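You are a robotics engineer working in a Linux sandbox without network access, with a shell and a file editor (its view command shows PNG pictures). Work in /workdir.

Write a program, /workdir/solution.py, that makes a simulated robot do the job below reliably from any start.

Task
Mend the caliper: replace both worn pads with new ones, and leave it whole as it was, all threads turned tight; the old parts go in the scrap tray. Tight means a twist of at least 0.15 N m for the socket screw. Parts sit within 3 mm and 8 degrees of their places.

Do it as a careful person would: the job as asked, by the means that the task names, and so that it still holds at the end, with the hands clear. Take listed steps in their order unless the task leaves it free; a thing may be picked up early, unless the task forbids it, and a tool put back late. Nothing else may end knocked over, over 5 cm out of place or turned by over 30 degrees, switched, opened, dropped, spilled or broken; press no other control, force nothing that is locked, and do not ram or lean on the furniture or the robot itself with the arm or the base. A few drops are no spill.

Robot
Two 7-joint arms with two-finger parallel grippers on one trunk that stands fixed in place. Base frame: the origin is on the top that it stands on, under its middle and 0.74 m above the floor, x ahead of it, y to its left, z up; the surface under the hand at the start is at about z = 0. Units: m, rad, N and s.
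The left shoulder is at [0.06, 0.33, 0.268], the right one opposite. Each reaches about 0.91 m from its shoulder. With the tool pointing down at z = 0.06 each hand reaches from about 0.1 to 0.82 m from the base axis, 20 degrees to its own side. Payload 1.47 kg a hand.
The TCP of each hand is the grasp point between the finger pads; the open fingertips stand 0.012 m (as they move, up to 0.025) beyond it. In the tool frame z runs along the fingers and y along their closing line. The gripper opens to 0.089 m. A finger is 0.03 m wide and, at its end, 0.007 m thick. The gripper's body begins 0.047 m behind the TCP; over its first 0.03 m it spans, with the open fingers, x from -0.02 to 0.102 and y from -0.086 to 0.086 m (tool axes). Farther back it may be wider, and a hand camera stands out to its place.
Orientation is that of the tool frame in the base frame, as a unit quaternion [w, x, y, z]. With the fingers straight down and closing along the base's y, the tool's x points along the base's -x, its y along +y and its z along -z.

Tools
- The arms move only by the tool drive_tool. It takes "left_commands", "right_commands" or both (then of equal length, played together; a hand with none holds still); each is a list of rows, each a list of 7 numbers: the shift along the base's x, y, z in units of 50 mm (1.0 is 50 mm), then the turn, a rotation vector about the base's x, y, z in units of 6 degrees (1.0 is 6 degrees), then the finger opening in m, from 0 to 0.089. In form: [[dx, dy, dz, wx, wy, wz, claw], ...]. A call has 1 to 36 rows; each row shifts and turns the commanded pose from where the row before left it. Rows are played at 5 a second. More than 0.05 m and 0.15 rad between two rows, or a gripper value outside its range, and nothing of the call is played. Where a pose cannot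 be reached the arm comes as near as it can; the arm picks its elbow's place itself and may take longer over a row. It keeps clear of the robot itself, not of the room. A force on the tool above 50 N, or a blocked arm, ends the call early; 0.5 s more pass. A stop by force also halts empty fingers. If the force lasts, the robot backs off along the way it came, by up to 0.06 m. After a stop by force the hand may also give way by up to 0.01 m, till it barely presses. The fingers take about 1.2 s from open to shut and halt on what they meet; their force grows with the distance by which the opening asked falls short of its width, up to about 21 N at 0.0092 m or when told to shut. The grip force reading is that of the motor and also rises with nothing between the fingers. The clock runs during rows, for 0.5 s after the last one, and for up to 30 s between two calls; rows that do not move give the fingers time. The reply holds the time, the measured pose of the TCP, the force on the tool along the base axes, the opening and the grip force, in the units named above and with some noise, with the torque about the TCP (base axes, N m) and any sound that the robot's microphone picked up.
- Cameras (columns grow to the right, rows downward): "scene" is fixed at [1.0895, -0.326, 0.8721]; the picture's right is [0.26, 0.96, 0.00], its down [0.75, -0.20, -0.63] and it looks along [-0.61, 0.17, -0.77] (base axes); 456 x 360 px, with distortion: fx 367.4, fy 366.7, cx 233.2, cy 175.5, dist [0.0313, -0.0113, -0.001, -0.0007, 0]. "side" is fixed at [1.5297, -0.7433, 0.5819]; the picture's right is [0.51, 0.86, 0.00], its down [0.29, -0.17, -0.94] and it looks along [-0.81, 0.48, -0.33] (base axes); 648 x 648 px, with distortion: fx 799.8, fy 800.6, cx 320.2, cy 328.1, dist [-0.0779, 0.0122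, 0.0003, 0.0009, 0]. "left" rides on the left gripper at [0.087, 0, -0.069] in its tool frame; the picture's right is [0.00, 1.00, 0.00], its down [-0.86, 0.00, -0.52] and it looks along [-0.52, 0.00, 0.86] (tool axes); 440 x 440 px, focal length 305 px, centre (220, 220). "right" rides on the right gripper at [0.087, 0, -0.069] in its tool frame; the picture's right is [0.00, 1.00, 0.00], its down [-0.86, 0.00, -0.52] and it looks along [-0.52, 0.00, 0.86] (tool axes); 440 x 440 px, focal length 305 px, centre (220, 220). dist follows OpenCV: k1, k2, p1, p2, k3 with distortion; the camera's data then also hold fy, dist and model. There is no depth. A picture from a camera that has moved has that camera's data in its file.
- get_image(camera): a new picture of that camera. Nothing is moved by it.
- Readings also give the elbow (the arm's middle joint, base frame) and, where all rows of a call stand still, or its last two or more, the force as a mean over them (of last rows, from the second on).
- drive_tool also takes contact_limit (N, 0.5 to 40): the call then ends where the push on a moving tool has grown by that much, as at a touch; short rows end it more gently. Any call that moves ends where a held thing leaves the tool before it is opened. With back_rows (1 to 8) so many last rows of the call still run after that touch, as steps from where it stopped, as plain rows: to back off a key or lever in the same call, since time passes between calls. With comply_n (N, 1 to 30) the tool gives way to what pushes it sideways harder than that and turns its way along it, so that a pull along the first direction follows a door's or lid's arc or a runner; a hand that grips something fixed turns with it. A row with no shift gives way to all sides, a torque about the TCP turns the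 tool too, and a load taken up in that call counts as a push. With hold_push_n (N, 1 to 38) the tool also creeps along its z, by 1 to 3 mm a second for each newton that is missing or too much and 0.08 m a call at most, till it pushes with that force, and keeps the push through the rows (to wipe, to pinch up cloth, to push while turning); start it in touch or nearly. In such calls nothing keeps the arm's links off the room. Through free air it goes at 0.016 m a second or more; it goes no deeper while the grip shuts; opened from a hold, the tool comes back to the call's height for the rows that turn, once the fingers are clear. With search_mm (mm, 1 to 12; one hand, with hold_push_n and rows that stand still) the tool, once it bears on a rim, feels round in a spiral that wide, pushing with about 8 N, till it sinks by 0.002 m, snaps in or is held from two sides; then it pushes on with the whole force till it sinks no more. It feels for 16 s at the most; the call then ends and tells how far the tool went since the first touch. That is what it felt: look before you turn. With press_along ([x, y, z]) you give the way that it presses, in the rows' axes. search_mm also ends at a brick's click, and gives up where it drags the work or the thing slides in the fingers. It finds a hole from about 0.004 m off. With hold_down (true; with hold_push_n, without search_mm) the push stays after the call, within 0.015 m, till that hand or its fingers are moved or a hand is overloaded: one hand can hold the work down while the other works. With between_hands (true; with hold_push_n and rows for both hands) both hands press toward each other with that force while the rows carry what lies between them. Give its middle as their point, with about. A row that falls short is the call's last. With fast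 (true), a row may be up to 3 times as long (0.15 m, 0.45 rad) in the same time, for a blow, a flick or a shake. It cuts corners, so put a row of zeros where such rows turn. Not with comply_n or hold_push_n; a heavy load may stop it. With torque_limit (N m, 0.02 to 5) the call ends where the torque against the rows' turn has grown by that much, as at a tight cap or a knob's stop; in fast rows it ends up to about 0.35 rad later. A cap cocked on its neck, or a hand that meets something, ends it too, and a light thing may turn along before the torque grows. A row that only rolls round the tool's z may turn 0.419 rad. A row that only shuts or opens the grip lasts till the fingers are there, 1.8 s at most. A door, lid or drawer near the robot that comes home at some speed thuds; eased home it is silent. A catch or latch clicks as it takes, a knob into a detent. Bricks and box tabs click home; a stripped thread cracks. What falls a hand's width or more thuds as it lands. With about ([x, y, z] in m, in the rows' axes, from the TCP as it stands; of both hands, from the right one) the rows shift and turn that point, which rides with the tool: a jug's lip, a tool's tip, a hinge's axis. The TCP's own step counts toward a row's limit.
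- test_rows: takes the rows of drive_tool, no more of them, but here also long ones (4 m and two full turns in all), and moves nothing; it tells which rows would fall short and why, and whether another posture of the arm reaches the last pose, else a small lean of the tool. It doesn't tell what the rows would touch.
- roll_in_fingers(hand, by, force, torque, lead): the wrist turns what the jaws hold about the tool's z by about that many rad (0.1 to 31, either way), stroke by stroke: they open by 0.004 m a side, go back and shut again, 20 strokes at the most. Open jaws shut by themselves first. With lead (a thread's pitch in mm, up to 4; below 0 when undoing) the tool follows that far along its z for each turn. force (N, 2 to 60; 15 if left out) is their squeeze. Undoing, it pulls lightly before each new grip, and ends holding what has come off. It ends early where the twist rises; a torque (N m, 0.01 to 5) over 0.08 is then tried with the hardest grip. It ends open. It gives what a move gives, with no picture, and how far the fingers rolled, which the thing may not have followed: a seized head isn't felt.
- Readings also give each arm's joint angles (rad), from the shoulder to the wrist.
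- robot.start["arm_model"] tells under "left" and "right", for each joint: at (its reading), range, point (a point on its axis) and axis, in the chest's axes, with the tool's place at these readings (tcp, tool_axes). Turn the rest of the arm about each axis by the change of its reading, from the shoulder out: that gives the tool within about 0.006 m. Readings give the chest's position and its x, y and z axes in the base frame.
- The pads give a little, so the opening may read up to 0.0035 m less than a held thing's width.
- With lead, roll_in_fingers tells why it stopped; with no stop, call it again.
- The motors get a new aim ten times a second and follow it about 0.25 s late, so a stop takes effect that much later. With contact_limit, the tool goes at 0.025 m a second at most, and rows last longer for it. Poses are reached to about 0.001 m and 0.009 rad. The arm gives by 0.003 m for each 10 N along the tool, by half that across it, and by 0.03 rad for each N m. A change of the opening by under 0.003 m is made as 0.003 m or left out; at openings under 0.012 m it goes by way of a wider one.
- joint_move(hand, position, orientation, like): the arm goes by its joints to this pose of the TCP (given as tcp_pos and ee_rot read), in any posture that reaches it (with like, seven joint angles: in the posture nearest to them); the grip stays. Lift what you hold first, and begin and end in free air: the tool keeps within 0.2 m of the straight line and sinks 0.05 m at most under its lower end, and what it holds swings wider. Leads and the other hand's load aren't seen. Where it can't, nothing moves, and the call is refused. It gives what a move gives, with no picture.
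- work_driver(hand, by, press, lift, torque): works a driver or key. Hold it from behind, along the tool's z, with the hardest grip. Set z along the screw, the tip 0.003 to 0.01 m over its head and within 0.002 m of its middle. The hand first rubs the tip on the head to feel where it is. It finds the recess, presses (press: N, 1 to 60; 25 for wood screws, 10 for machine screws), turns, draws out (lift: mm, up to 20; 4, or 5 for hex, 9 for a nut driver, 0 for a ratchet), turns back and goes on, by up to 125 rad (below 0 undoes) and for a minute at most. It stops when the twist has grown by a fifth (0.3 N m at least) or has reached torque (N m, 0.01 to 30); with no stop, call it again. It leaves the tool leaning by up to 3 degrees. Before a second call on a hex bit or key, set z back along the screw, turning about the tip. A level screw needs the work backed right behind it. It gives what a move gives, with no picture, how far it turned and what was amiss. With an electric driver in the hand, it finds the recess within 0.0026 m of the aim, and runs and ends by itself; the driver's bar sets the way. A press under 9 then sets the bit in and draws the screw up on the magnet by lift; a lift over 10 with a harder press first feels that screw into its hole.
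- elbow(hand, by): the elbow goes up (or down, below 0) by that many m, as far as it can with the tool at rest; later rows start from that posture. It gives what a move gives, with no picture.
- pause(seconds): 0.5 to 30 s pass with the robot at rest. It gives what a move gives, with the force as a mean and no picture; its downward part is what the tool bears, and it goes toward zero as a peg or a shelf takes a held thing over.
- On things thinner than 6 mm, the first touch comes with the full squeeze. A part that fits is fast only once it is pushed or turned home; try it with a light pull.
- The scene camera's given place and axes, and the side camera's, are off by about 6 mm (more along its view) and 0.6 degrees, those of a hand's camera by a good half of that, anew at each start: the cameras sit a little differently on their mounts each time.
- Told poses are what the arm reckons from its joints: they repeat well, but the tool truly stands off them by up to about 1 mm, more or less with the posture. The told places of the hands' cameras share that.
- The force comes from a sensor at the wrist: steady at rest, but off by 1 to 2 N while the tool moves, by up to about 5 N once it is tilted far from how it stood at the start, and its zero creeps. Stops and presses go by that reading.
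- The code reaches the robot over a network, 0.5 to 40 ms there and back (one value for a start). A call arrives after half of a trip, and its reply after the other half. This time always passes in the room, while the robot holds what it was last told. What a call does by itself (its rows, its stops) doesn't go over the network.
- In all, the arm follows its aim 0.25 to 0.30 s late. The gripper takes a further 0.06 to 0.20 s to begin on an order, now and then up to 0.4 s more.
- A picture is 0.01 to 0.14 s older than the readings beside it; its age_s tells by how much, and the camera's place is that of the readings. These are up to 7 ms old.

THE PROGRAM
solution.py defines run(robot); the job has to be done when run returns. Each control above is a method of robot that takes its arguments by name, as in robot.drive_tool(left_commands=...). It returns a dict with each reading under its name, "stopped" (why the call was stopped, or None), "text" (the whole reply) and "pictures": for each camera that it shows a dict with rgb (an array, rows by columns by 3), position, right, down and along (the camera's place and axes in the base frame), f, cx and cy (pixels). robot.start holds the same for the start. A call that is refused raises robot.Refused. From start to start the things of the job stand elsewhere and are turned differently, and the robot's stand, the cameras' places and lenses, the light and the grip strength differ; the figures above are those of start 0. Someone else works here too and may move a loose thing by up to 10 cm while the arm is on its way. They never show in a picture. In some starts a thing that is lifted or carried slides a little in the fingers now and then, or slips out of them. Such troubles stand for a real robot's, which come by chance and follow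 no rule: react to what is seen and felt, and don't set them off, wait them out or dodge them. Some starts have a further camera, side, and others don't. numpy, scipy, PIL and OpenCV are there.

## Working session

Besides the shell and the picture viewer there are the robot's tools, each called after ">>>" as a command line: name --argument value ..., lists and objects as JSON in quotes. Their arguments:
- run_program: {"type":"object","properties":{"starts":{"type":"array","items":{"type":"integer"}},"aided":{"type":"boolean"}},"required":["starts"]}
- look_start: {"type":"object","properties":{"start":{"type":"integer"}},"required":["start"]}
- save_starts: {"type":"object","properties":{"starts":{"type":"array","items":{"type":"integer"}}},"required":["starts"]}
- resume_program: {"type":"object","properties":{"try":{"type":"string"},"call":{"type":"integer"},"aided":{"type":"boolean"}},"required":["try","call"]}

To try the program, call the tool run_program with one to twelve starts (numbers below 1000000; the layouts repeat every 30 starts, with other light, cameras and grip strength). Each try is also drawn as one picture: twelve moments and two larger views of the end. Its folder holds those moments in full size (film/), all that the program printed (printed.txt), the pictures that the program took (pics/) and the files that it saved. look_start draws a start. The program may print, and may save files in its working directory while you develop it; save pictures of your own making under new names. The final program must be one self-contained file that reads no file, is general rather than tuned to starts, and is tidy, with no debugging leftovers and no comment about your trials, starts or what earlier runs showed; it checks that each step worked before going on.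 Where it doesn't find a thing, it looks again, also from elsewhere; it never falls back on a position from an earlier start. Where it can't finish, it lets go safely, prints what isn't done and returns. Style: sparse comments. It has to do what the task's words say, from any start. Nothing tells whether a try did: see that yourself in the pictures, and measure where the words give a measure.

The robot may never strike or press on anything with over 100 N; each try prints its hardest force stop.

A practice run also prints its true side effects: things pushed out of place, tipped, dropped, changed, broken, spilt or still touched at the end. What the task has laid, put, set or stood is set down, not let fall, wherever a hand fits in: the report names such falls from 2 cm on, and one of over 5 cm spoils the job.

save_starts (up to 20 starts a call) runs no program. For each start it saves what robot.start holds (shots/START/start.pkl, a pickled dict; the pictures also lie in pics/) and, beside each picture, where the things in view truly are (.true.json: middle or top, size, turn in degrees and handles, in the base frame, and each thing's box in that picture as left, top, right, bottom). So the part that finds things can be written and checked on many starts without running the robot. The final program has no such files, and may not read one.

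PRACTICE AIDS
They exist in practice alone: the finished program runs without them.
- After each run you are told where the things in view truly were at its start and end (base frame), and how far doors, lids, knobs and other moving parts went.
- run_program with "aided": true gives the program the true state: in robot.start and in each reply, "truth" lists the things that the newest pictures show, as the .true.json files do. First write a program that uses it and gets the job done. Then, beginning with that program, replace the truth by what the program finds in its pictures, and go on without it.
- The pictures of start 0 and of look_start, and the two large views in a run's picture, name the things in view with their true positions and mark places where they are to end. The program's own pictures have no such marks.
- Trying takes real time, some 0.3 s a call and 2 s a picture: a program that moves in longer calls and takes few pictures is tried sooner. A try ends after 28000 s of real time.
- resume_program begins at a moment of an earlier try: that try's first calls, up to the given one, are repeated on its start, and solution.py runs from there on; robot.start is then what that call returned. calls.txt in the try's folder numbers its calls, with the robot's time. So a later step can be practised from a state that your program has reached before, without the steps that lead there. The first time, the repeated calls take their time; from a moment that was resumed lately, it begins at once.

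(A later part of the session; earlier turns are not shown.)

View /workdir/v/scene_0.png

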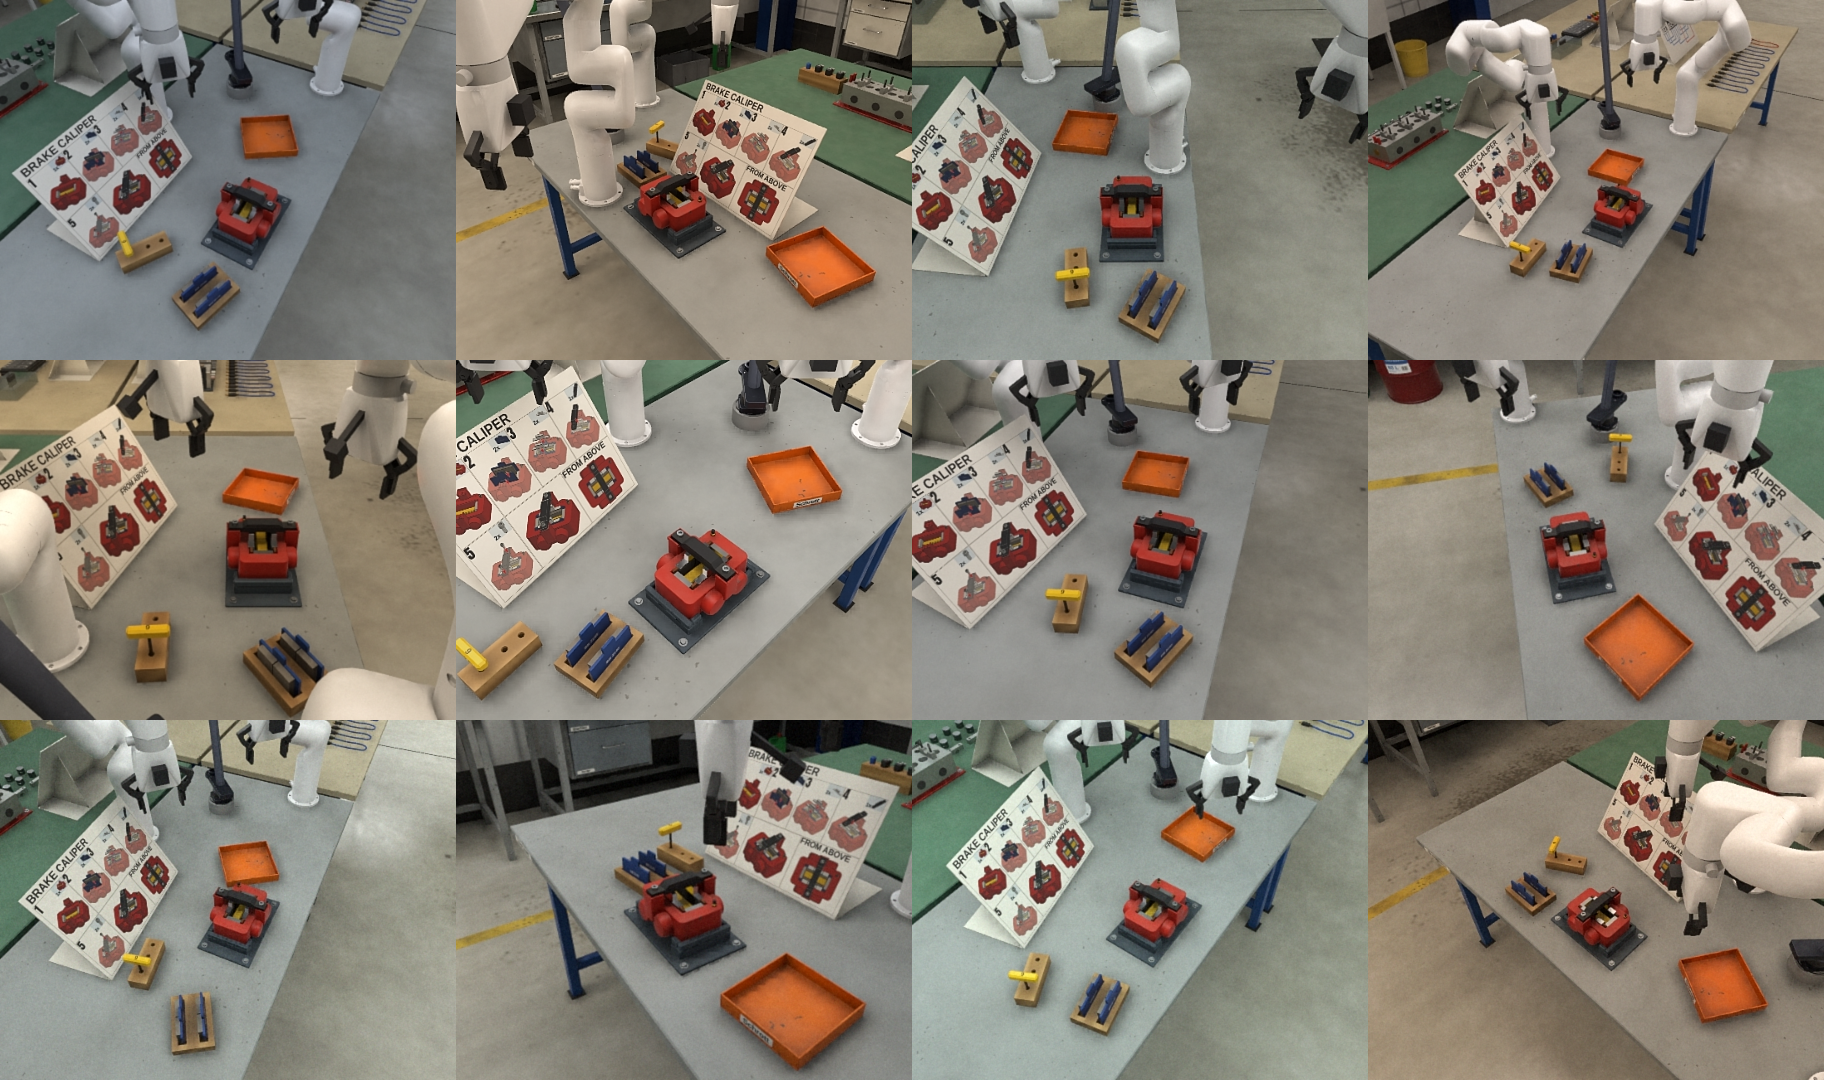

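```bash
cd /workdir; cat > summ.py <<'E'
import json,pickle,glob,sys
import numpy as np
def load(s):
    d=pickle.load(open(f'shots/{s}/start.pkl','rb'))
    th={}
    for f in sorted(glob.glob(f'shots/{s}/pics/*.true.json')):
        for t in json.load(open(f))['things']:
            if 'centre' in t: th[(t['name'],tuple(t['centre']))]=t
    return d,list(th.values())
if __name__=='__main__':
  for s in range(30):
    d,th=load(s)
    def g(n):
        return ' '.join('(%.2f,%.2f,%d)'%(t['centre'][0],t['centre'][1],t['yaw']) for t in th if t['name']==n) or '-'
    print(s,'side' in d['pictures'],'L',np.round(d['left_tcp_pos'],2),'R',np.round(d['right_tcp_pos'],2),'bar',g('retaining bar'),'key',g('hex key'),'kh',g('key holder'),'pads',g('new brake pad'),'tray',g('scrap tray'),'leaf',g('leaflet'), set(t['name'] for t in th)-{'retaining bar','hex key','key holder','new brake pad','scrap tray','leaflet','pad spring','worn pad','socket screw','brake caliper','pad holder'} or '')
E
python3 summ.py
```

```text
0 True L [0.32 0.04 0.4 ] R [ 0.37 -0.28  0.32] bar (0.57,-0.14,135) key (0.60,-0.46,-167) kh (0.59,-0.43,103) pads (0.76,-0.29,118) (0.72,-0.31,118) tray (0.27,0.02,169) leaf (0.36,-0.46,134) 
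1 True L [ 0.39 -0.06  0.32] R [ 0.07 -0.73  0.35] bar (0.28,-0.42,-45) key (0.18,-0.07,65) kh (0.21,-0.09,-25) pads (0.14,-0.23,-45) (0.18,-0.20,-45) tray - leaf (0.46,-0.27,-44) 
2 True L [0.07 0.73 0.38] R [0.32 0.04 0.39] bar (0.28,0.42,-135) key - kh - pads (0.41,0.65,-164) (0.42,0.60,-164) tray (0.15,0.07,-144) leaf (0.53,0.10,-141) 
3 True L [0.32 0.02 0.4 ] R [ 0.39 -0.35  0.37] bar (0.57,-0.14,135) key - kh - pads (0.75,-0.33,145) (0.72,-0.37,145) tray (0.27,-0.06,137) leaf (0.38,-0.49,143) 
4 True L [0.36 0.3  0.33] R [0.52 0.02 0.29] bar (0.49,0.21,45) key (0.16,0.16,138) kh (0.18,0.19,48) pads (0.33,-0.02,78) (0.29,-0.01,78) tray - leaf (0.30,0.54,26) 
5 True L [0.46 0.01 0.38] R [ 0.45 -0.45  0.38] bar (0.57,-0.14,135) key (0.75,-0.52,-128) kh - pads (0.72,-0.30,147) (0.69,-0.34,147) tray (0.25,0.08,106) leaf (0.39,-0.48,146) 
6 True L [0.46 0.02 0.33] R [ 0.36 -0.29  0.33] bar (0.57,-0.14,135) key (0.62,-0.41,-121) kh (0.59,-0.39,149) pads (0.79,-0.27,112) (0.74,-0.29,112) tray (0.25,0.00,139) leaf (0.36,-0.48,124) 
7 True L [0.4  0.47 0.35] R [ 0.46 -0.01  0.37] bar (0.49,0.21,45) key - kh - pads (0.34,-0.01,66) (0.30,0.01,66) tray (0.62,0.47,74) leaf (0.31,0.56,59) 
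8 True L [0.32 0.03 0.37] R [ 0.37 -0.28  0.33] bar (0.57,-0.14,135) key (0.64,-0.44,-123) kh (0.61,-0.42,147) pads (0.81,-0.33,167) (0.80,-0.38,167) tray (0.34,-0.03,170) leaf (0.39,-0.46,141) 
9 True L [0.46 0.01 0.32] R [ 0.32 -0.23  0.39] bar (0.57,-0.14,135) key - kh - pads (0.71,-0.30,144) (0.69,-0.34,144) tray (0.33,0.04,142) leaf (0.36,-0.44,143) 
10 True L [0.51 0.02 0.33] R [ 0.32 -0.23  0.38] bar (0.57,-0.14,135) key - kh - pads (0.80,-0.30,147) (0.78,-0.34,147) tray (0.25,0.06,128) leaf (0.36,-0.47,147) 
11 True L [0.39 0.05 0.33] R [ 0.38 -0.26  0.36] bar (0.57,-0.14,135) key (0.70,-0.41,-105) kh - pads (0.79,-0.25,135) (0.76,-0.29,135) tray (0.25,0.05,102) leaf (0.36,-0.46,126) 
12 True L [0.46 0.02 0.32] R [ 0.4  -0.48  0.35] bar (0.49,-0.21,135) key (0.61,-0.53,-165) kh (0.60,-0.49,105) pads (0.77,-0.41,118) (0.73,-0.44,118) tray (0.17,-0.05,138) leaf (0.35,-0.50,135) 
13 True L [0.07 0.73 0.32] R [0.39 0.07 0.32] bar (0.28,0.42,-135) key - kh - pads (0.46,0.58,-105) (0.51,0.57,-105) tray (0.16,0.12,-143) leaf (0.59,0.19,-127) 
14 True L [0.46 0.   0.37] R [ 0.35 -0.31  0.39] bar (0.70,-0.20,90) key (0.58,-0.51,-166) kh - pads (0.75,-0.47,83) (0.70,-0.47,83) tray (0.67,0.07,83) leaf (0.42,-0.20,90) 
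15 True L [0.47 0.36 0.32] R [ 0.38 -0.08  0.3 ] bar (0.57,0.14,45) key (0.26,0.06,156) kh (0.27,0.09,66) pads (0.47,-0.07,39) (0.44,-0.03,39) tray (0.78,0.37,22) leaf (0.41,0.44,27) 
16 True L [0.34 0.31 0.39] R [ 0.46 -0.02  0.35] bar (0.49,0.21,45) key (0.19,0.17,171) kh (0.19,0.21,81) pads (0.28,-0.01,42) (0.24,0.02,42) tray - leaf (0.30,0.53,40) 
17 True L [0.34 0.31 0.39] R [ 0.46 -0.03  0.37] bar (0.49,0.21,45) key (0.15,0.09,136) kh - pads (0.26,-0.02,32) (0.23,0.02,32) tray - leaf (0.31,0.54,60) 
18 True L [ 0.32 -0.04  0.38] R [ 0.38 -0.5   0.38] bar (0.49,-0.21,135) key (0.71,-0.56,-113) kh - pads (0.78,-0.37,122) (0.74,-0.39,122) tray (0.23,-0.07,164) leaf (0.30,-0.54,121) 
19 True L [0.39 0.04 0.3 ] R [ 0.45 -0.39  0.3 ] bar (0.57,-0.14,135) key (0.59,-0.47,-133) kh (0.57,-0.45,137) pads (0.77,-0.36,155) (0.75,-0.41,155) tray (0.31,0.03,113) leaf (0.34,-0.47,137) 
20 True L [0.3  0.25 0.39] R [ 0.38 -0.08  0.32] bar (0.57,0.14,45) key (0.28,0.04,109) kh (0.31,0.05,19) pads (0.46,-0.08,47) (0.42,-0.05,47) tray - leaf (0.34,0.47,38) 
21 True L [0.07 0.73 0.29] R [0.46 0.01 0.3 ] bar (0.28,0.42,-135) key - kh - pads (0.47,0.68,-137) (0.51,0.64,-137) tray (0.15,0.10,-143) leaf (0.59,0.19,-131) 
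22 True L [ 0.32 -0.03  0.38] R [ 0.07 -0.73  0.38] bar (0.28,-0.42,-45) key (0.14,-0.04,74) kh (0.17,-0.05,-16) pads (0.06,-0.18,-38) (0.09,-0.14,-38) tray - leaf (0.53,-0.12,-35) 
23 True L [0.32 0.03 0.4 ] R [ 0.34 -0.31  0.36] bar (0.57,-0.14,135) key (0.65,-0.45,-136) kh - pads (0.73,-0.35,121) (0.69,-0.37,121) tray (0.30,-0.03,141) leaf (0.35,-0.43,131) 
24 True L [0.31 0.45 0.4 ] R [0.39 0.03 0.39] bar (0.28,0.42,-135) key - kh - pads (0.40,0.65,-105) (0.44,0.64,-105) tray - leaf (0.52,0.13,-144) 
25 True L [ 0.46 -0.    0.38] R [ 0.42 -0.44  0.32] bar (0.49,-0.14,135) key (0.63,-0.50,-161) kh (0.62,-0.46,109) pads (0.80,-0.31,112) (0.75,-0.33,112) tray (0.27,0.02,109) leaf (0.34,-0.45,133) 
26 True L [0.37 0.53 0.33] R [0.38 0.07 0.32] bar (0.28,0.42,-135) key (0.67,0.57,-40) kh (0.65,0.54,-130) pads (0.50,0.64,-129) (0.54,0.61,-129) tray (0.20,0.12,-139) leaf (0.59,0.22,-149) 
27 True L [0.39 0.04 0.33] R [ 0.34 -0.31  0.34] bar (0.49,-0.14,135) key (0.60,-0.42,-128) kh (0.57,-0.40,142) pads (0.77,-0.31,161) (0.76,-0.35,161) tray (0.23,0.01,131) leaf (0.33,-0.46,129) 
28 True L [0.07 0.73 0.37] R [0.46 0.02 0.33] bar (0.28,0.42,-135) key - kh - pads (0.44,0.62,-146) (0.47,0.58,-146) tray - leaf (0.51,0.12,-146) 
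29 True L [ 0.39 -0.01  0.38] R [ 0.36 -0.29  0.39] bar (0.70,-0.20,90) key (0.47,-0.54,177) kh (0.47,-0.51,87) pads (0.70,-0.55,53) (0.66,-0.52,53) tray - leaf (0.42,-0.19,86) 
```

View /workdir/v/scene_1.png

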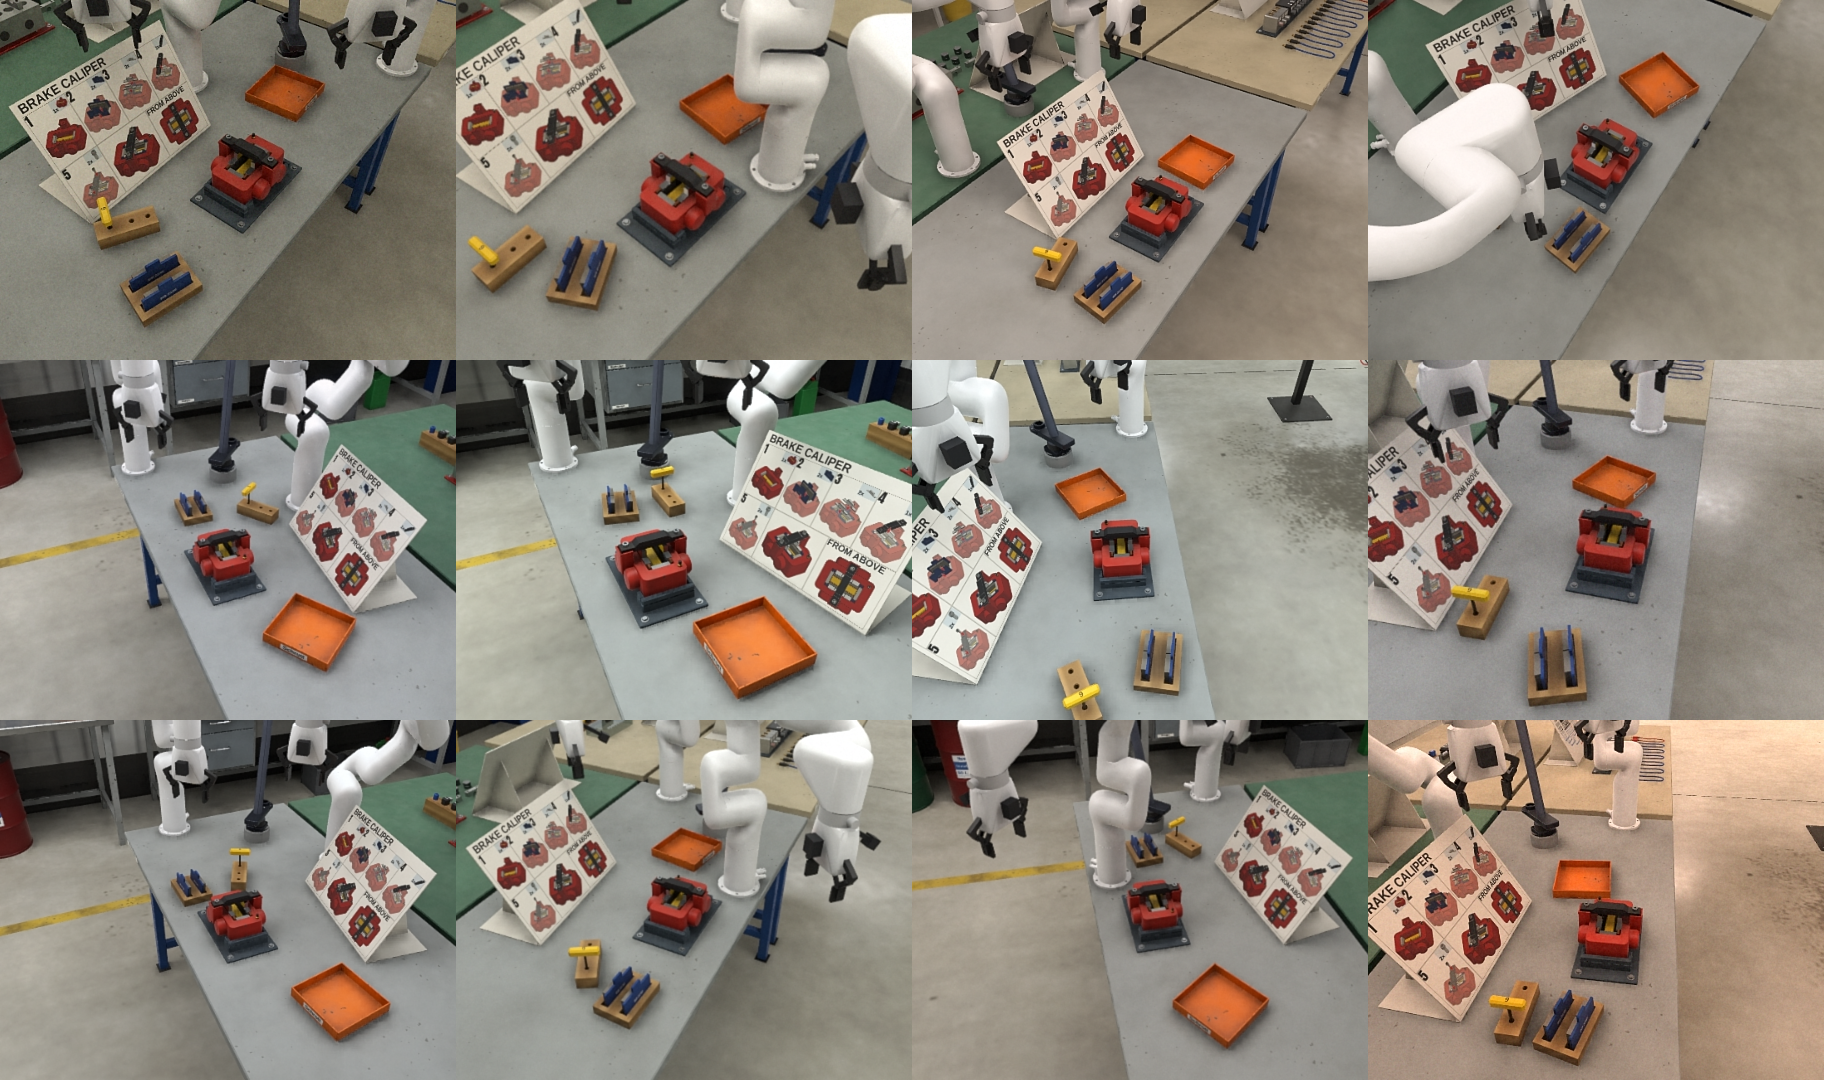

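View /workdir/v/side_0.png

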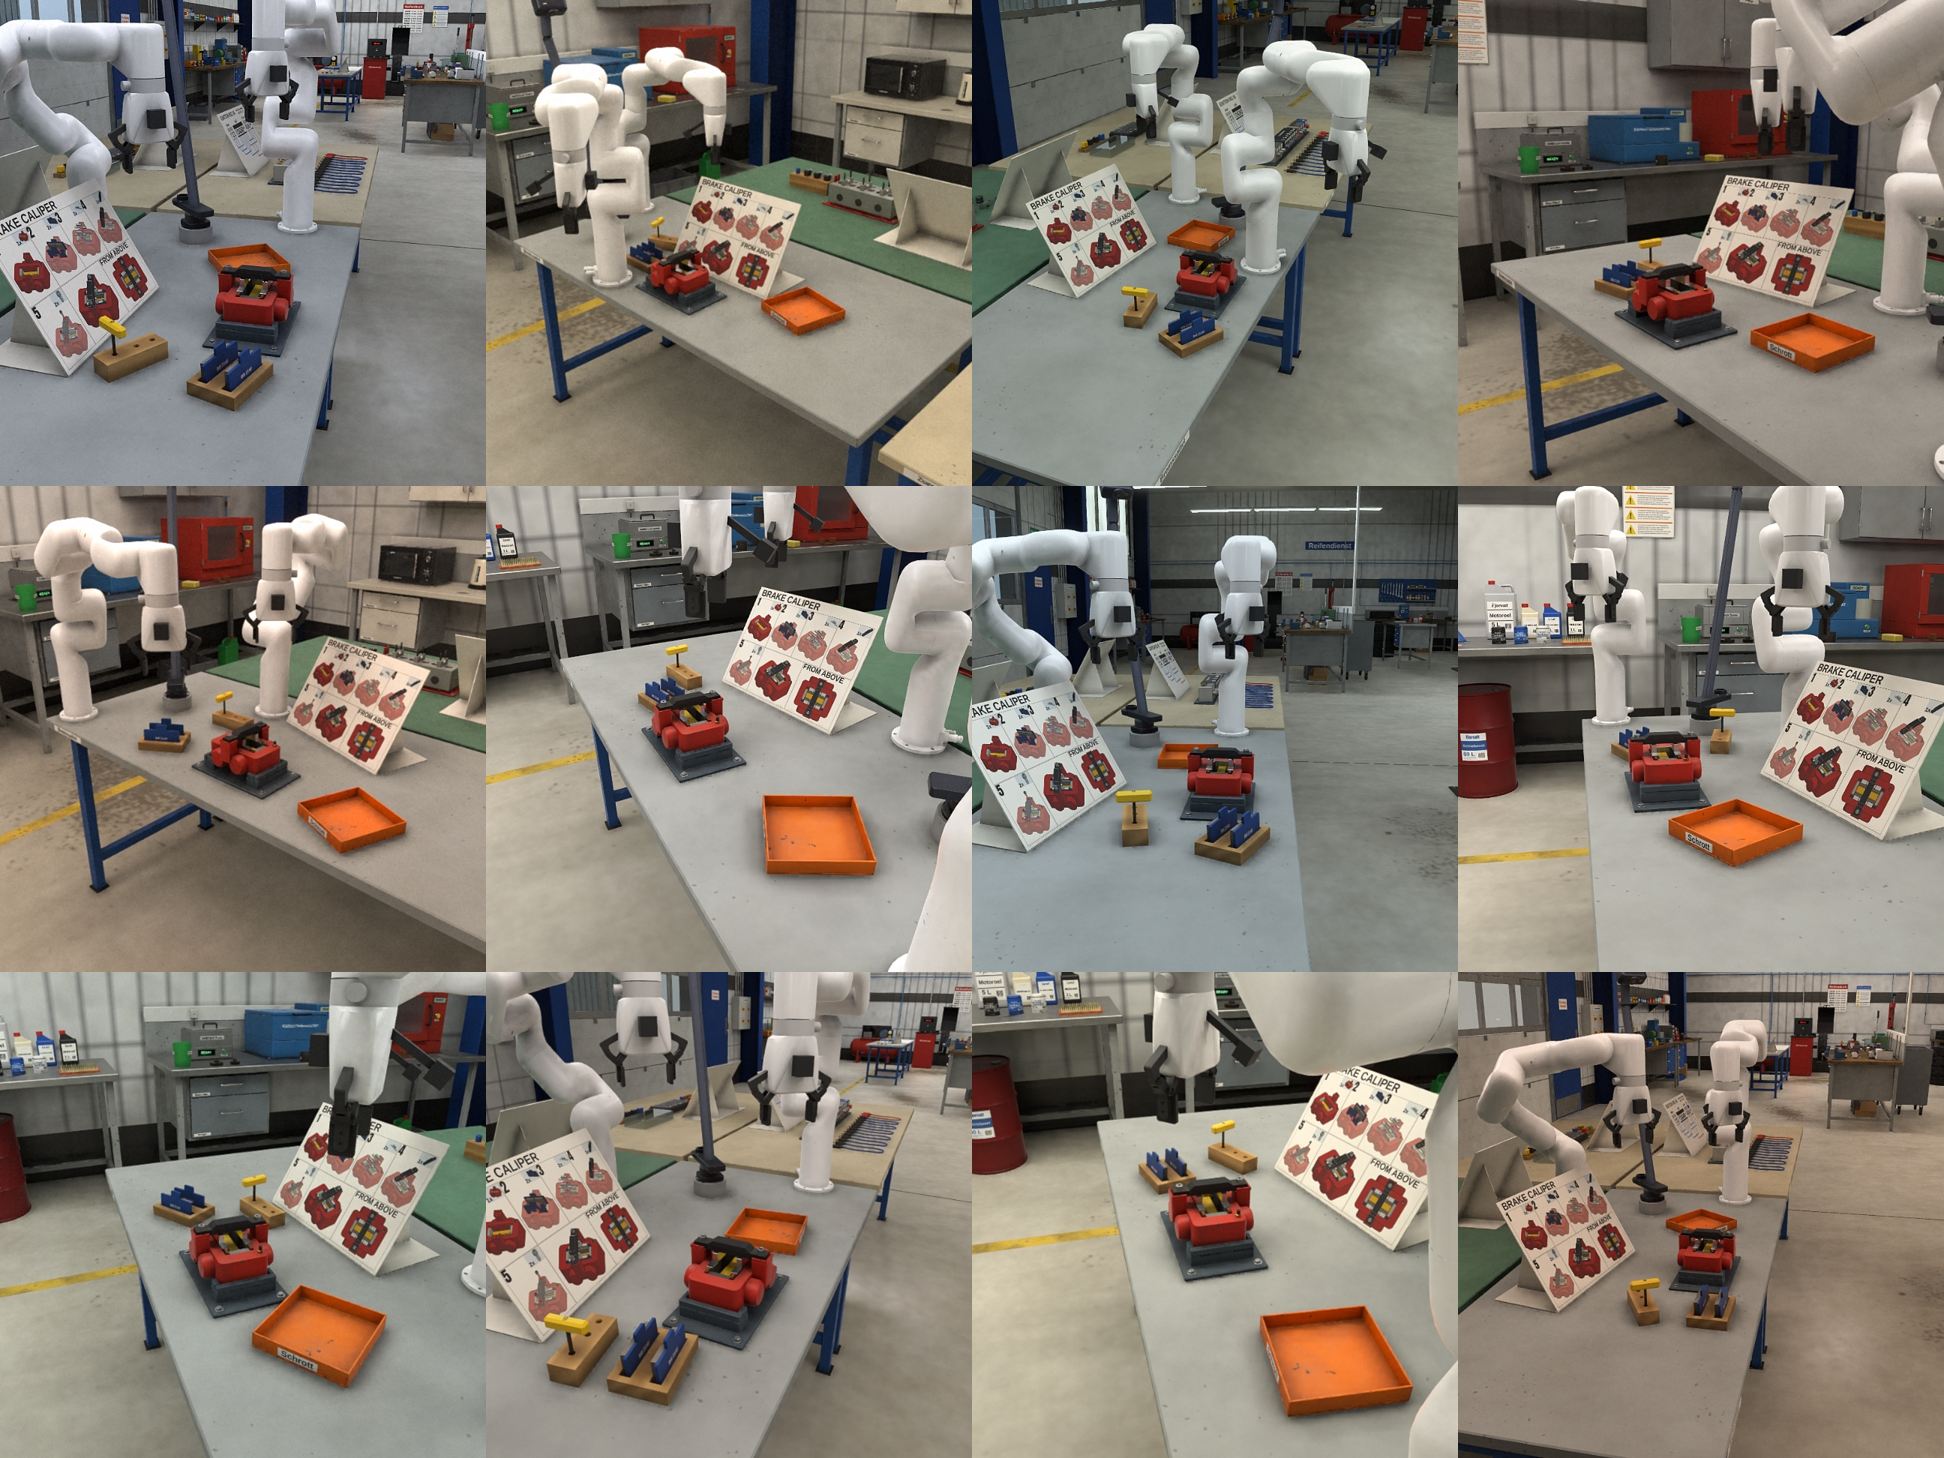

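```bash
cd /workdir; cat > base0.py <<'E'
import numpy as np, cv2, time, pickle
from scipy.spatial.transform import Rotation as Rot

def quat_R(q): return Rot.from_quat([q[1],q[2],q[3],q[0]]).as_matrix()
def R_quat(R):
    q=Rot.from_matrix(R).as_quat(); return [q[3],q[0],q[1],q[2]]
def down_R(yaw, tilt=0.0):
    R=Rot.from_euler('z',yaw).as_matrix()@np.diag([-1.,1,-1])
    return R@Rot.from_euler('y',tilt).as_matrix()
class Arm:
    def __init__(s,robot,side,st):
        s.r=robot; s.side=side; s.st=st; s.claw=0.089; s.last=st
        s.p=np.array(st[side+'_tcp_pos']); s.R=quat_R(st[side+'_ee_rot'])
    def upd(s,rep):
        s.last=rep
        s.p=np.array(rep[s.side+'_tcp_pos']); s.R=quat_R(rep[s.side+'_ee_rot'])
        return rep
    def rows(s,p,R,step=0.045,astep=0.14):
        d=np.array(p)-s.p; w=Rot.from_matrix(R@s.R.T).as_rotvec()
        n=int(max(1,np.ceil(np.linalg.norm(d)/step),np.ceil(np.linalg.norm(w)/astep)))
        return [list(d/n/0.05)+list(w/n/np.radians(6))+[s.claw]]*n
    def drive(s,rows,**k):
        rows=[[float(x) for x in r] for r in rows]
        rep=s.r.drive_tool(**{s.side+'_commands':rows},**k)
        return s.upd(rep)
    def go(s,p,R=None,step=0.045,**k):
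        R=s.R if R is None else R
        rows=s.rows(p,R,step)
        for i in range(0,len(rows),35):
            rep=s.drive(rows[i:i+35]+[[0]*6+[s.claw]],**k)
        return rep
    def grip(s,w):
        s.claw=w
        return s.drive([[0]*6+[w]]*2)
    def pic(s):
        return s.r.get_image(camera=s.side)['pictures'][s.side]
E
cat base0.py > solution.py; cat >> solution.py <<'E'
def run(robot):
    st=robot.start
    a=Arm(robot,'right',st)
    print([m for m in dir(robot) if not m.startswith('_')])
    C=np.array([0.566,-0.141,0.12])
    def look(T,yaw,dist,tilt):
        R=down_R(np.radians(yaw),np.radians(tilt))
        al=R@np.array([-0.52,0,0.856]); cam=np.array(T)-al*dist
        p=cam-R@np.array([0.087,0,-0.069])
        rep=a.go(p,R)
        print(np.round(p,3),rep['text'], list(rep['pictures']))
        r=robot.get_image(camera='right'); print(r['text'], list(r))
    look(C,0,0.26,0)
    look(C,-45,0.19,0)
    look(C,-45,0.17,30)
    look(C,45,0.17,30)
    look(C,45,0.19,0)
    look(C,45,0.21,-20)
    look(C,-45,0.21,-20)
    look([0.74,-0.30,0.05],-62,0.22,0)
    look([0.74,-0.30,0.05],-20,0.20,-10)
    look([0.74,-0.30,0.05],28,0.22,-10)
    look([0.6,-0.45,0.06],-30,0.26,0)
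    a.go([0.55,-0.3,0.32])
    look([0.39,-0.44,0.13],-135,0.33,-10)
E
```

```text
(no output)
```

>>> run_program --starts '[0]' --aided true

```text
start 0: the program ran to its end; ended at 29 s after 25 calls; force stops 0; side effects: none; picture: runs/003_start0/film.png
truly, at the start (base frame, m): new brake pad middle [0.762, -0.29, 0.04], turned 118.0 degrees; pad spring middle [0.583, -0.124, 0.099], turned 135.0 degrees; new brake pad middle [0.719, -0.313, 0.04], turned 118.0 degrees; pad spring middle [0.549, -0.158, 0.099], turned 135.0 degrees; retaining bar middle [0.566, -0.141, 0.119], turned 135.0 degrees; socket screw middle [0.607, -0.1, 0.114], turned 135.0 degrees; socket screw middle [0.525, -0.182, 0.114], turned 135.0 degrees; worn pad middle [0.582, -0.125, 0.072], turned 135.0 degrees; worn pad middle [0.55, -0.157, 0.072], turned -45.0 degrees; scrap tray top [0.272, 0.018, 0.004], turned 169.0 degrees; leaflet middle [0.364, -0.46, 0.133], turned 134.0 degrees; brake caliper middle [0.566, -0.141, 0.072], turned 135.0 degrees; hex key middle [0.599, -0.461, 0.054], turned -167.0 degrees; scrap tray middle [0.272, 0.018, 0.015], turned 169.0 degrees; key holder middle [0.591, -0.427, 0.018], turned 103.0 degrees
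truly, at the end (base frame, m): new brake pad middle [0.762, -0.29, 0.04], turned 118.0 degrees; pad spring middle [0.583, -0.124, 0.099], turned 135.0 degrees; new brake pad middle [0.719, -0.313, 0.04], turned 118.0 degrees; pad spring middle [0.549, -0.158, 0.099], turned 135.0 degrees; retaining bar middle [0.566, -0.141, 0.119], turned 135.0 degrees; socket screw middle [0.607, -0.1, 0.114], turned 135.0 degrees; socket screw middle [0.525, -0.182, 0.114], turned 135.0 degrees; worn pad middle [0.582, -0.125, 0.072], turned 135.0 degrees; worn pad middle [0.55, -0.157, 0.072], turned -45.0 degrees; scrap tray top [0.272, 0.018, 0.004], turned 169.0 degrees; hex key middle [0.599, -0.461, 0.054], turned -167.0 degrees; key holder middle [0.591, -0.427, 0.018], turned 103.0 degrees; brake caliper middle [0.566, -0.141, 0.072], turned 135.0 degrees; scrap tray middle [0.272, 0.018, 0.015], turned 169.0 degrees; leaflet middle [0.32, -0.643, 0.133], turned 153.0 degrees; pad holder middle [0.742, -0.301, 0.013], turned 118.0 degrees
3]
left_elbow: [0.033, 0.3478, 0.5639]
right_tcp_pos: [0.698, -0.3224, 0.1627]
right_ee_rot: [0.086, -0.243, 0.966, 0.021]
right_wrist_force: [-0.1, 0.4, -0.2]
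right_moment: [-0.07, -0.02, -0.01]
right_opening: 0.0887
right_finger_force: 0.1
right_joint angles: [-0.887, 1.414, 1.733, 1.487, -1.45, 1.569, -3.009]
right_elbow: [0.2819, -0.521, 0.322]
right joints allow a turn about the tool's z of: [6.109, 0.0]
chest position: [-0.0001, -0.0001, 0.268]
chest axes: [[1.0, 0.0, 0.0], [0.0, 1.0, 0.0], [0.0, 0.0, 1.0]]
hardest press of base, trunk or arm so far: 50 N
stops so far: 2 []
taken ['stopped', 'text', 'taken', 'truth', 'pictures']
[ 0.558 -0.426  0.214] t: 23.9
left_tcp_pos: [0.3173, 0.042, 0.3987]
left_ee_rot: [0.0, 0.0, 1.0, 0.0]
left_wrist_force: [-0.2, -0.1, -0.1]
left_moment: [0.01, -0.04, -0.01]
left_opening: 0.0887
left_finger_force: 0.0
left_joint angles: [0.735, -0.284, 0.087, 1.841, 0.024, 1.583, -2.323]
left_elbow: [0.033, 0.3478, 0.5639]
right_tcp_pos: [0.5576, -0.4259, 0.2137]
right_ee_rot: [-0.002, 0.26, 0.966, 0.0]
right_wrist_force: [-0.1, 0.3, -0.5]
right_moment: [-0.04, -0.02, 0.0]
right_opening: 0.0887
right_finger_force: 0.1
right_joint angles: [-1.321, 1.276, 1.859, 1.813, -1.206, 1.766, -2.044]
right_elbow: [0.177, -0.585, 0.3669]
right joints allow a turn about the tool's z of: [5.585, -1.047]
chest position: [-0.0001, -0.0001, 0.268]
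chest axes: [[1.0, 0.0, 0.0], [0.0, 1.0, 0.0], [0.0, 0.0, 1.0]]
hardest press of base, trunk or arm so far: 50 N
stops so far: 2 []
taken ['stopped', 'text', 'taken', 'truth', 'pictures']
[ 0.475 -0.355  0.326] t: 29.1
left_tcp_pos: [0.3173, 0.042, 0.3987]
left_ee_rot: [0.0, 0.0, 1.0, 0.0]
left_wrist_force: [-0.2, -0.1, 0.0]
left_moment: [0.0, -0.04, 0.0]
left_opening: 0.0887
left_finger_force: 0.1
left_joint angles: [0.735, -0.284, 0.087, 1.841, 0.024, 1.583, -2.323]
left_elbow: [0.033, 0.3478, 0.5639]
right_tcp_pos: [0.4744, -0.3542, 0.3257]
right_ee_rot: [0.032, 0.92, 0.381, -0.081]
right_wrist_force: [-0.3, -0.1, 0.4]
right_moment: [0.03, -0.06, 0.01]
right_opening: 0.0887
right_finger_force: 0.0
right_joint angles: [-1.452, 0.728, 1.951, 1.812, -0.703, 1.803, -0.229]
right_elbow: [0.1301, -0.503, 0.5001]
right joints allow a turn about the tool's z of: [3.665, -3.316]
chest position: [-0.0001, -0.0001, 0.268]
chest axes: [[1.0, 0.0, 0.0], [0.0, 1.0, 0.0], [0.0, 0.0, 1.0]]
hardest press of base, trunk or arm so far: 50 N
stops so far: 2 []
taken ['stopped', 'text', 'taken', 'truth', 'pictures']
```

View /workdir/runs/003_start0/film.png

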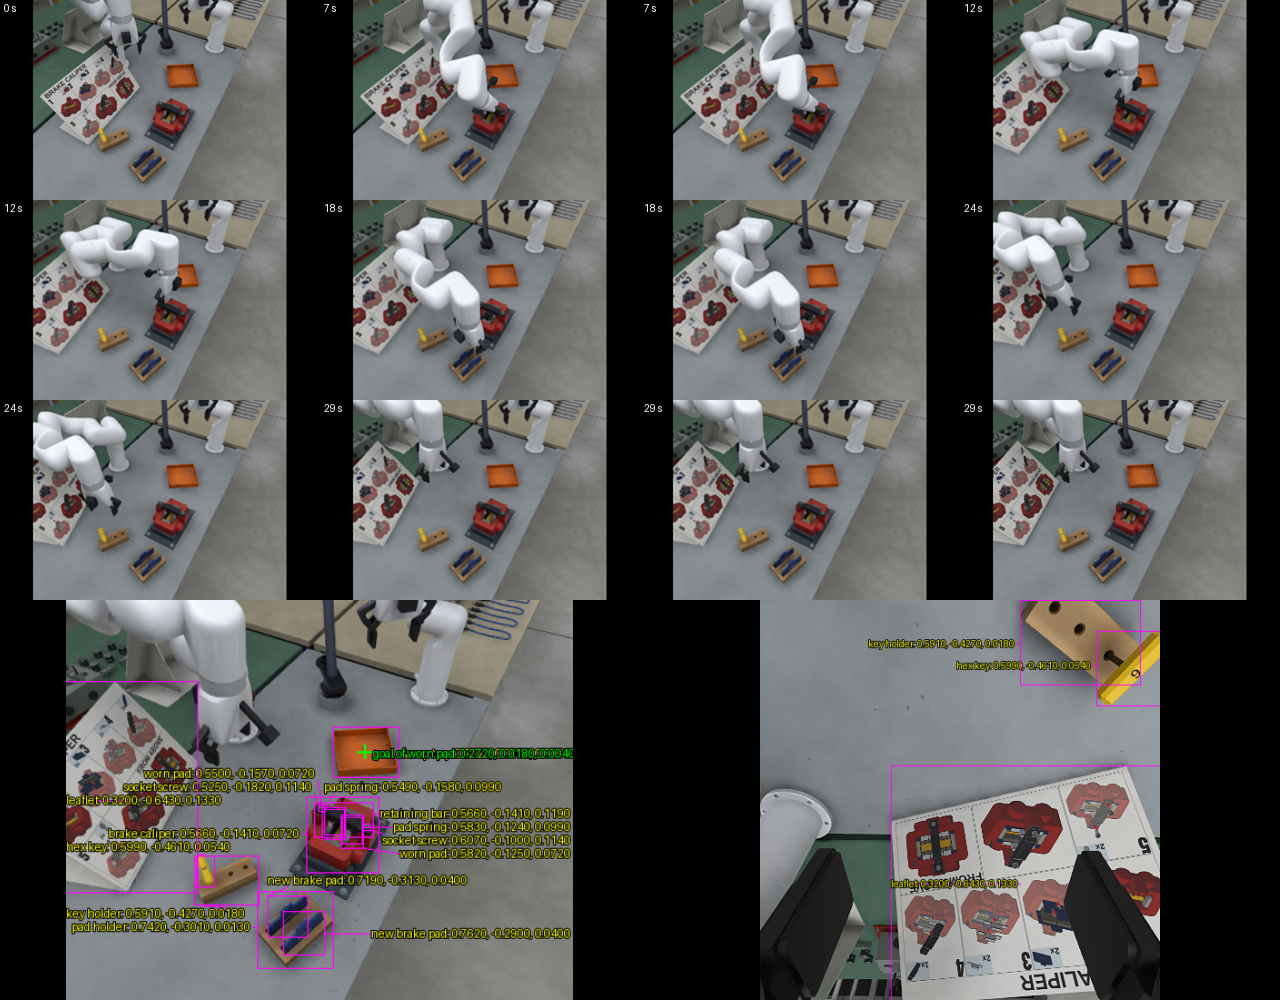

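```bash
cd /workdir/runs/003_start0; ls . pics film; cat calls.txt | cut -c1-200; grep -v '^left_\|^chest' printed.txt | head -120
```

```text
.:
calls.txt
film
film.png
pics
printed.txt
solution.py

film:
00_0s.png
01_7s.png
02_7s.png
03_12s.png
04_12s.png
05_18s.png
06_18s.png
07_24s.png
08_24s.png
09_29s.png
10_29s.png
11_29s.png

pics:
000_left.json
000_left.png
000_right.json
000_right.png
000_scene.json
000_scene.png
000_side.json
000_side.png
002_right.json
002_right.png
004_right.json
004_right.png
007_right.json
007_right.png
009_right.json
009_right.png
011_right.json
011_right.png
014_right.json
014_right.png
016_right.json
016_right.png
019_right.json
019_right.png
021_right.json
021_right.png
023_right.json
023_right.png
026_right.json
026_right.png
030_right.json
030_right.png
1 2.6 s drive_tool
2 2.6 s get_image
3 4.5 s drive_tool
4 4.5 s get_image
5 6.8 s drive_tool
6 6.8 s get_image
7 9.9 s drive_tool
8 9.9 s get_image
9 10.8 s drive_tool
10 10.8 s get_image
11 12.5 s drive_tool
12 12.5 s get_image
13 15.4 s drive_tool
14 15.4 s get_image
15 17.6 s drive_tool
16 17.6 s get_image
17 19.5 s drive_tool
18 19.5 s get_image
19 21.4 s drive_tool
20 21.4 s get_image
21 23.9 s drive_tool
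22 23.9 s get_image
23 25.6 s drive_tool
24 29.1 s drive_tool
25 29.2 s get_image
['Refused', 'start']
[ 0.518 -0.141  0.274] t: 2.6
right_tcp_pos: [0.5176, -0.142, 0.2747]
right_ee_rot: [0.0, 0.0, 1.0, 0.001]
right_wrist_force: [-0.1, 0.5, 1.0]
right_moment: [-0.09, -0.03, 0.0]
right_opening: 0.0887
right_finger_force: 0.1
right_joint angles: [1.307, 0.098, -0.958, 1.838, 0.086, 1.248, -2.815]
right_elbow: [0.1169, -0.284, 0.557]
right joints allow a turn about the tool's z of: [6.283, -0.175]
taken ['stopped', 'text', 'taken', 'truth', 'pictures']
[ 0.558 -0.133  0.214] t: 4.5
right_tcp_pos: [0.5577, -0.1323, 0.2137]
right_ee_rot: [-0.001, 0.384, 0.923, -0.002]
right_wrist_force: [0.0, 0.2, 0.1]
right_moment: [-0.04, 0.0, 0.01]
right_opening: 0.0887
right_finger_force: 0.1
right_joint angles: [1.244, 0.393, -1.004, 1.778, 0.354, 1.173, -2.222]
right_elbow: [0.1459, -0.2131, 0.5282]
right joints allow a turn about the tool's z of: [3.142, -0.873]
taken ['stopped', 'text', 'taken', 'truth', 'pictures']
[ 0.592 -0.167  0.187] t: 6.8
right_tcp_pos: [0.5918, -0.1659, 0.1855]
right_ee_rot: [-0.238, 0.367, 0.894, 0.1]
right_wrist_force: [-0.3, 0.4, 0.0]
right_moment: [-0.05, -0.04, 0.02]
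right_opening: 0.0887
right_finger_force: 0.0
right_joint angles: [0.607, 0.705, -0.728, 1.34, 0.777, 1.693, -2.527]
right_elbow: [0.2601, -0.233, 0.4661]
right joints allow a turn about the tool's z of: [5.76, -0.524]
taken ['stopped', 'text', 'taken', 'truth', 'pictures']
[ 0.592 -0.115  0.187] t: 9.9
right_tcp_pos: [0.5899, -0.1215, 0.1885]
right_ee_rot: [-0.245, -0.281, 0.925, -0.073]
right_wrist_force: [0.2, -0.1, 0.0]
right_moment: [0.02, 0.03, 0.01]
right_opening: 0.0887
right_finger_force: 0.0
right_joint angles: [0.169, 1.265, 1.428, 0.463, -1.272, 2.297, -3.077]
right_elbow: [0.3288, -0.2309, 0.3492]
right hand out of reach, approached as far as the arm can: row 11 (row 11: joint 7 at its end (1 is at the shoulder); short by 0.004 m and 0.07 rad)
right joints allow a turn about the tool's z of: [6.109, 0.0]
the right upper arm leant on something, up to 35 N
hardest press of base, trunk or arm so far: 34 N []
taken ['stopped', 'text', 'taken', 'truth', 'pictures']
[ 0.558 -0.149  0.214] t: 10.8
right_tcp_pos: [0.5872, -0.1217, 0.1859]
right_ee_rot: [-0.231, -0.293, 0.925, -0.07]
right_wrist_force: [0.1, 0.5, 0.1]
right_moment: [-0.05, 0.01, 0.03]
right_opening: 0.0887
right_finger_force: 0.0
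right_joint angles: [0.016, 1.279, 1.559, 0.705, -1.285, 2.264, -2.978]
right_elbow: [0.3401, -0.2731, 0.3508]
right joints allow a turn about the tool's z of: [6.109, 0.0]
the right upper arm leant on something, up to 51 N
hardest press of base, trunk or arm so far: 49 N
stops so far: 1
stopped in row 2 (right hand): the arm was blocked (upper arm on something outside); the commanded pose is now the measured one []
taken ['stopped', 'text', 'taken', 'truth', 'pictures']
[ 0.524 -0.183  0.216] t: 12.5
right_tcp_pos: [0.5499, -0.1577, 0.206]
right_ee_rot: [0.002, -0.353, 0.936, 0.005]
right_wrist_force: [0.1, 0.1, 0.4]
right_moment: [-0.01, 0.02, 0.0]
right_opening: 0.0887
right_finger_force: 0.0
right_joint angles: [-0.738, 1.381, 1.897, 1.778, -1.304, 1.834, -2.754]
right_elbow: [0.3038, -0.4848, 0.3399]
right joints allow a turn about the tool's z of: [6.283, -0.175]
the right upper arm leant on something, up to 53 N
hardest press of base, trunk or arm so far: 50 N
stops so far: 2
stopped in row 6 (right hand): the arm was blocked (upper arm on something outside); the commanded pose is now the measured one []
taken ['stopped', 'text', 'taken', 'truth', 'pictures']
[ 0.524 -0.099  0.216] t: 15.4
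right_tcp_pos: [0.5251, -0.0991, 0.2174]
right_ee_rot: [0.16, 0.378, 0.909, -0.067]
right_wrist_force: [0.3, -0.1, -0.1]
right_moment: [0.01, 0.04, 0.0]
right_opening: 0.0887
right_finger_force: 0.1
right_joint angles: [-0.583, 1.087, 1.77, 1.866, -1.353, 1.785, -1.051]
right_elbow: [0.3011, -0.4271, 0.4129]
right joints allow a turn about the tool's z of: [4.363, -1.92]
hardest press of base, trunk or arm so far: 50 N
stops so far: 2 []
taken ['stopped', 'text', 'taken', 'truth', 'pictures']
[ 0.727 -0.276  0.169] t: 17.6
right_tcp_pos: [0.7266, -0.2759, 0.1688]
right_ee_rot: [-0.001, 0.514, 0.858, -0.003]
right_wrist_force: [-0.1, 0.2, 0.0]
right_moment: [-0.04, -0.02, 0.01]
right_opening: 0.0887
right_finger_force: 0.0
right_joint angles: [-0.49, 1.307, 1.595, 1.0, -1.361, 1.737, -1.532]
right_elbow: [0.334, -0.417, 0.345]
right joints allow a turn about the tool's z of: [4.538, -1.396]
hardest press of base, trunk or arm so far: 50 N
stops so far: 2 []
taken ['stopped', 'text', 'taken', 'truth', 'pictures']
[ 0.708 -0.288  0.148] t: 19.5
right_tcp_pos: [0.7078, -0.2881, 0.1483]
right_ee_rot: [0.086, 0.173, 0.981, -0.013]
right_wrist_force: [0.1, 0.3, -0.2]
right_moment: [-0.05, 0.02, -0.01]
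right_opening: 0.0887
right_finger_force: 0.0
right_joint angles: [-0.757, 1.347, 1.639, 1.449, -1.506, 1.574, -2.089]
right_elbow: [0.303, -0.4879, 0.3359]
right joints allow a turn about the tool's z of: [5.061, -0.873]
hardest press of base, trunk or arm so far: 50 N
stops so far: 2 []
taken ['stopped', 'text', 'taken', 'truth', 'pictures']
[ 0.698 -0.322  0.163] t: 21.4
right_tcp_pos: [0.698, -0.3224, 0.1627]
right_ee_rot: [0.086, -0.243, 0.966, 0.021]
```

```bash
cd /workdir; cat > mont.py <<'E'
import sys
from PIL import Image, ImageDraw
def mont(files,out,cols=3,scale=1.5,crop=None):
    ims=[Image.open(f).convert('RGB') for f in files]
    if crop: ims=[i.crop(crop) for i in ims]
    ims=[i.resize((int(i.width*scale),int(i.height*scale)),Image.LANCZOS) for i in ims]
    w=max(i.width for i in ims);h=max(i.height for i in ims)
    M=Image.new('RGB',(w*min(cols,len(ims)),h*((len(ims)+cols-1)//cols)))
    for i,im in enumerate(ims):
        ImageDraw.Draw(im).text((3,3),files[i].split('/')[-1],fill=(0,255,0))
        M.paste(im,((i%cols)*w,(i//cols)*h))
    M.save(out)
if __name__=='__main__':
    mont(sys.argv[4:],sys.argv[1],int(sys.argv[2]),float(sys.argv[3]))
E
P=runs/003_start0/pics; python3 mont.py v/a.png 2 2 $P/004_right.png $P/007_right.png $P/009_right.png $P/016_right.png;  python3 mont.py v/b.png 2 2 $P/019_right.png $P/021_right.png $P/023_right.png $P/026_right.png
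```

```text
(no output)
```

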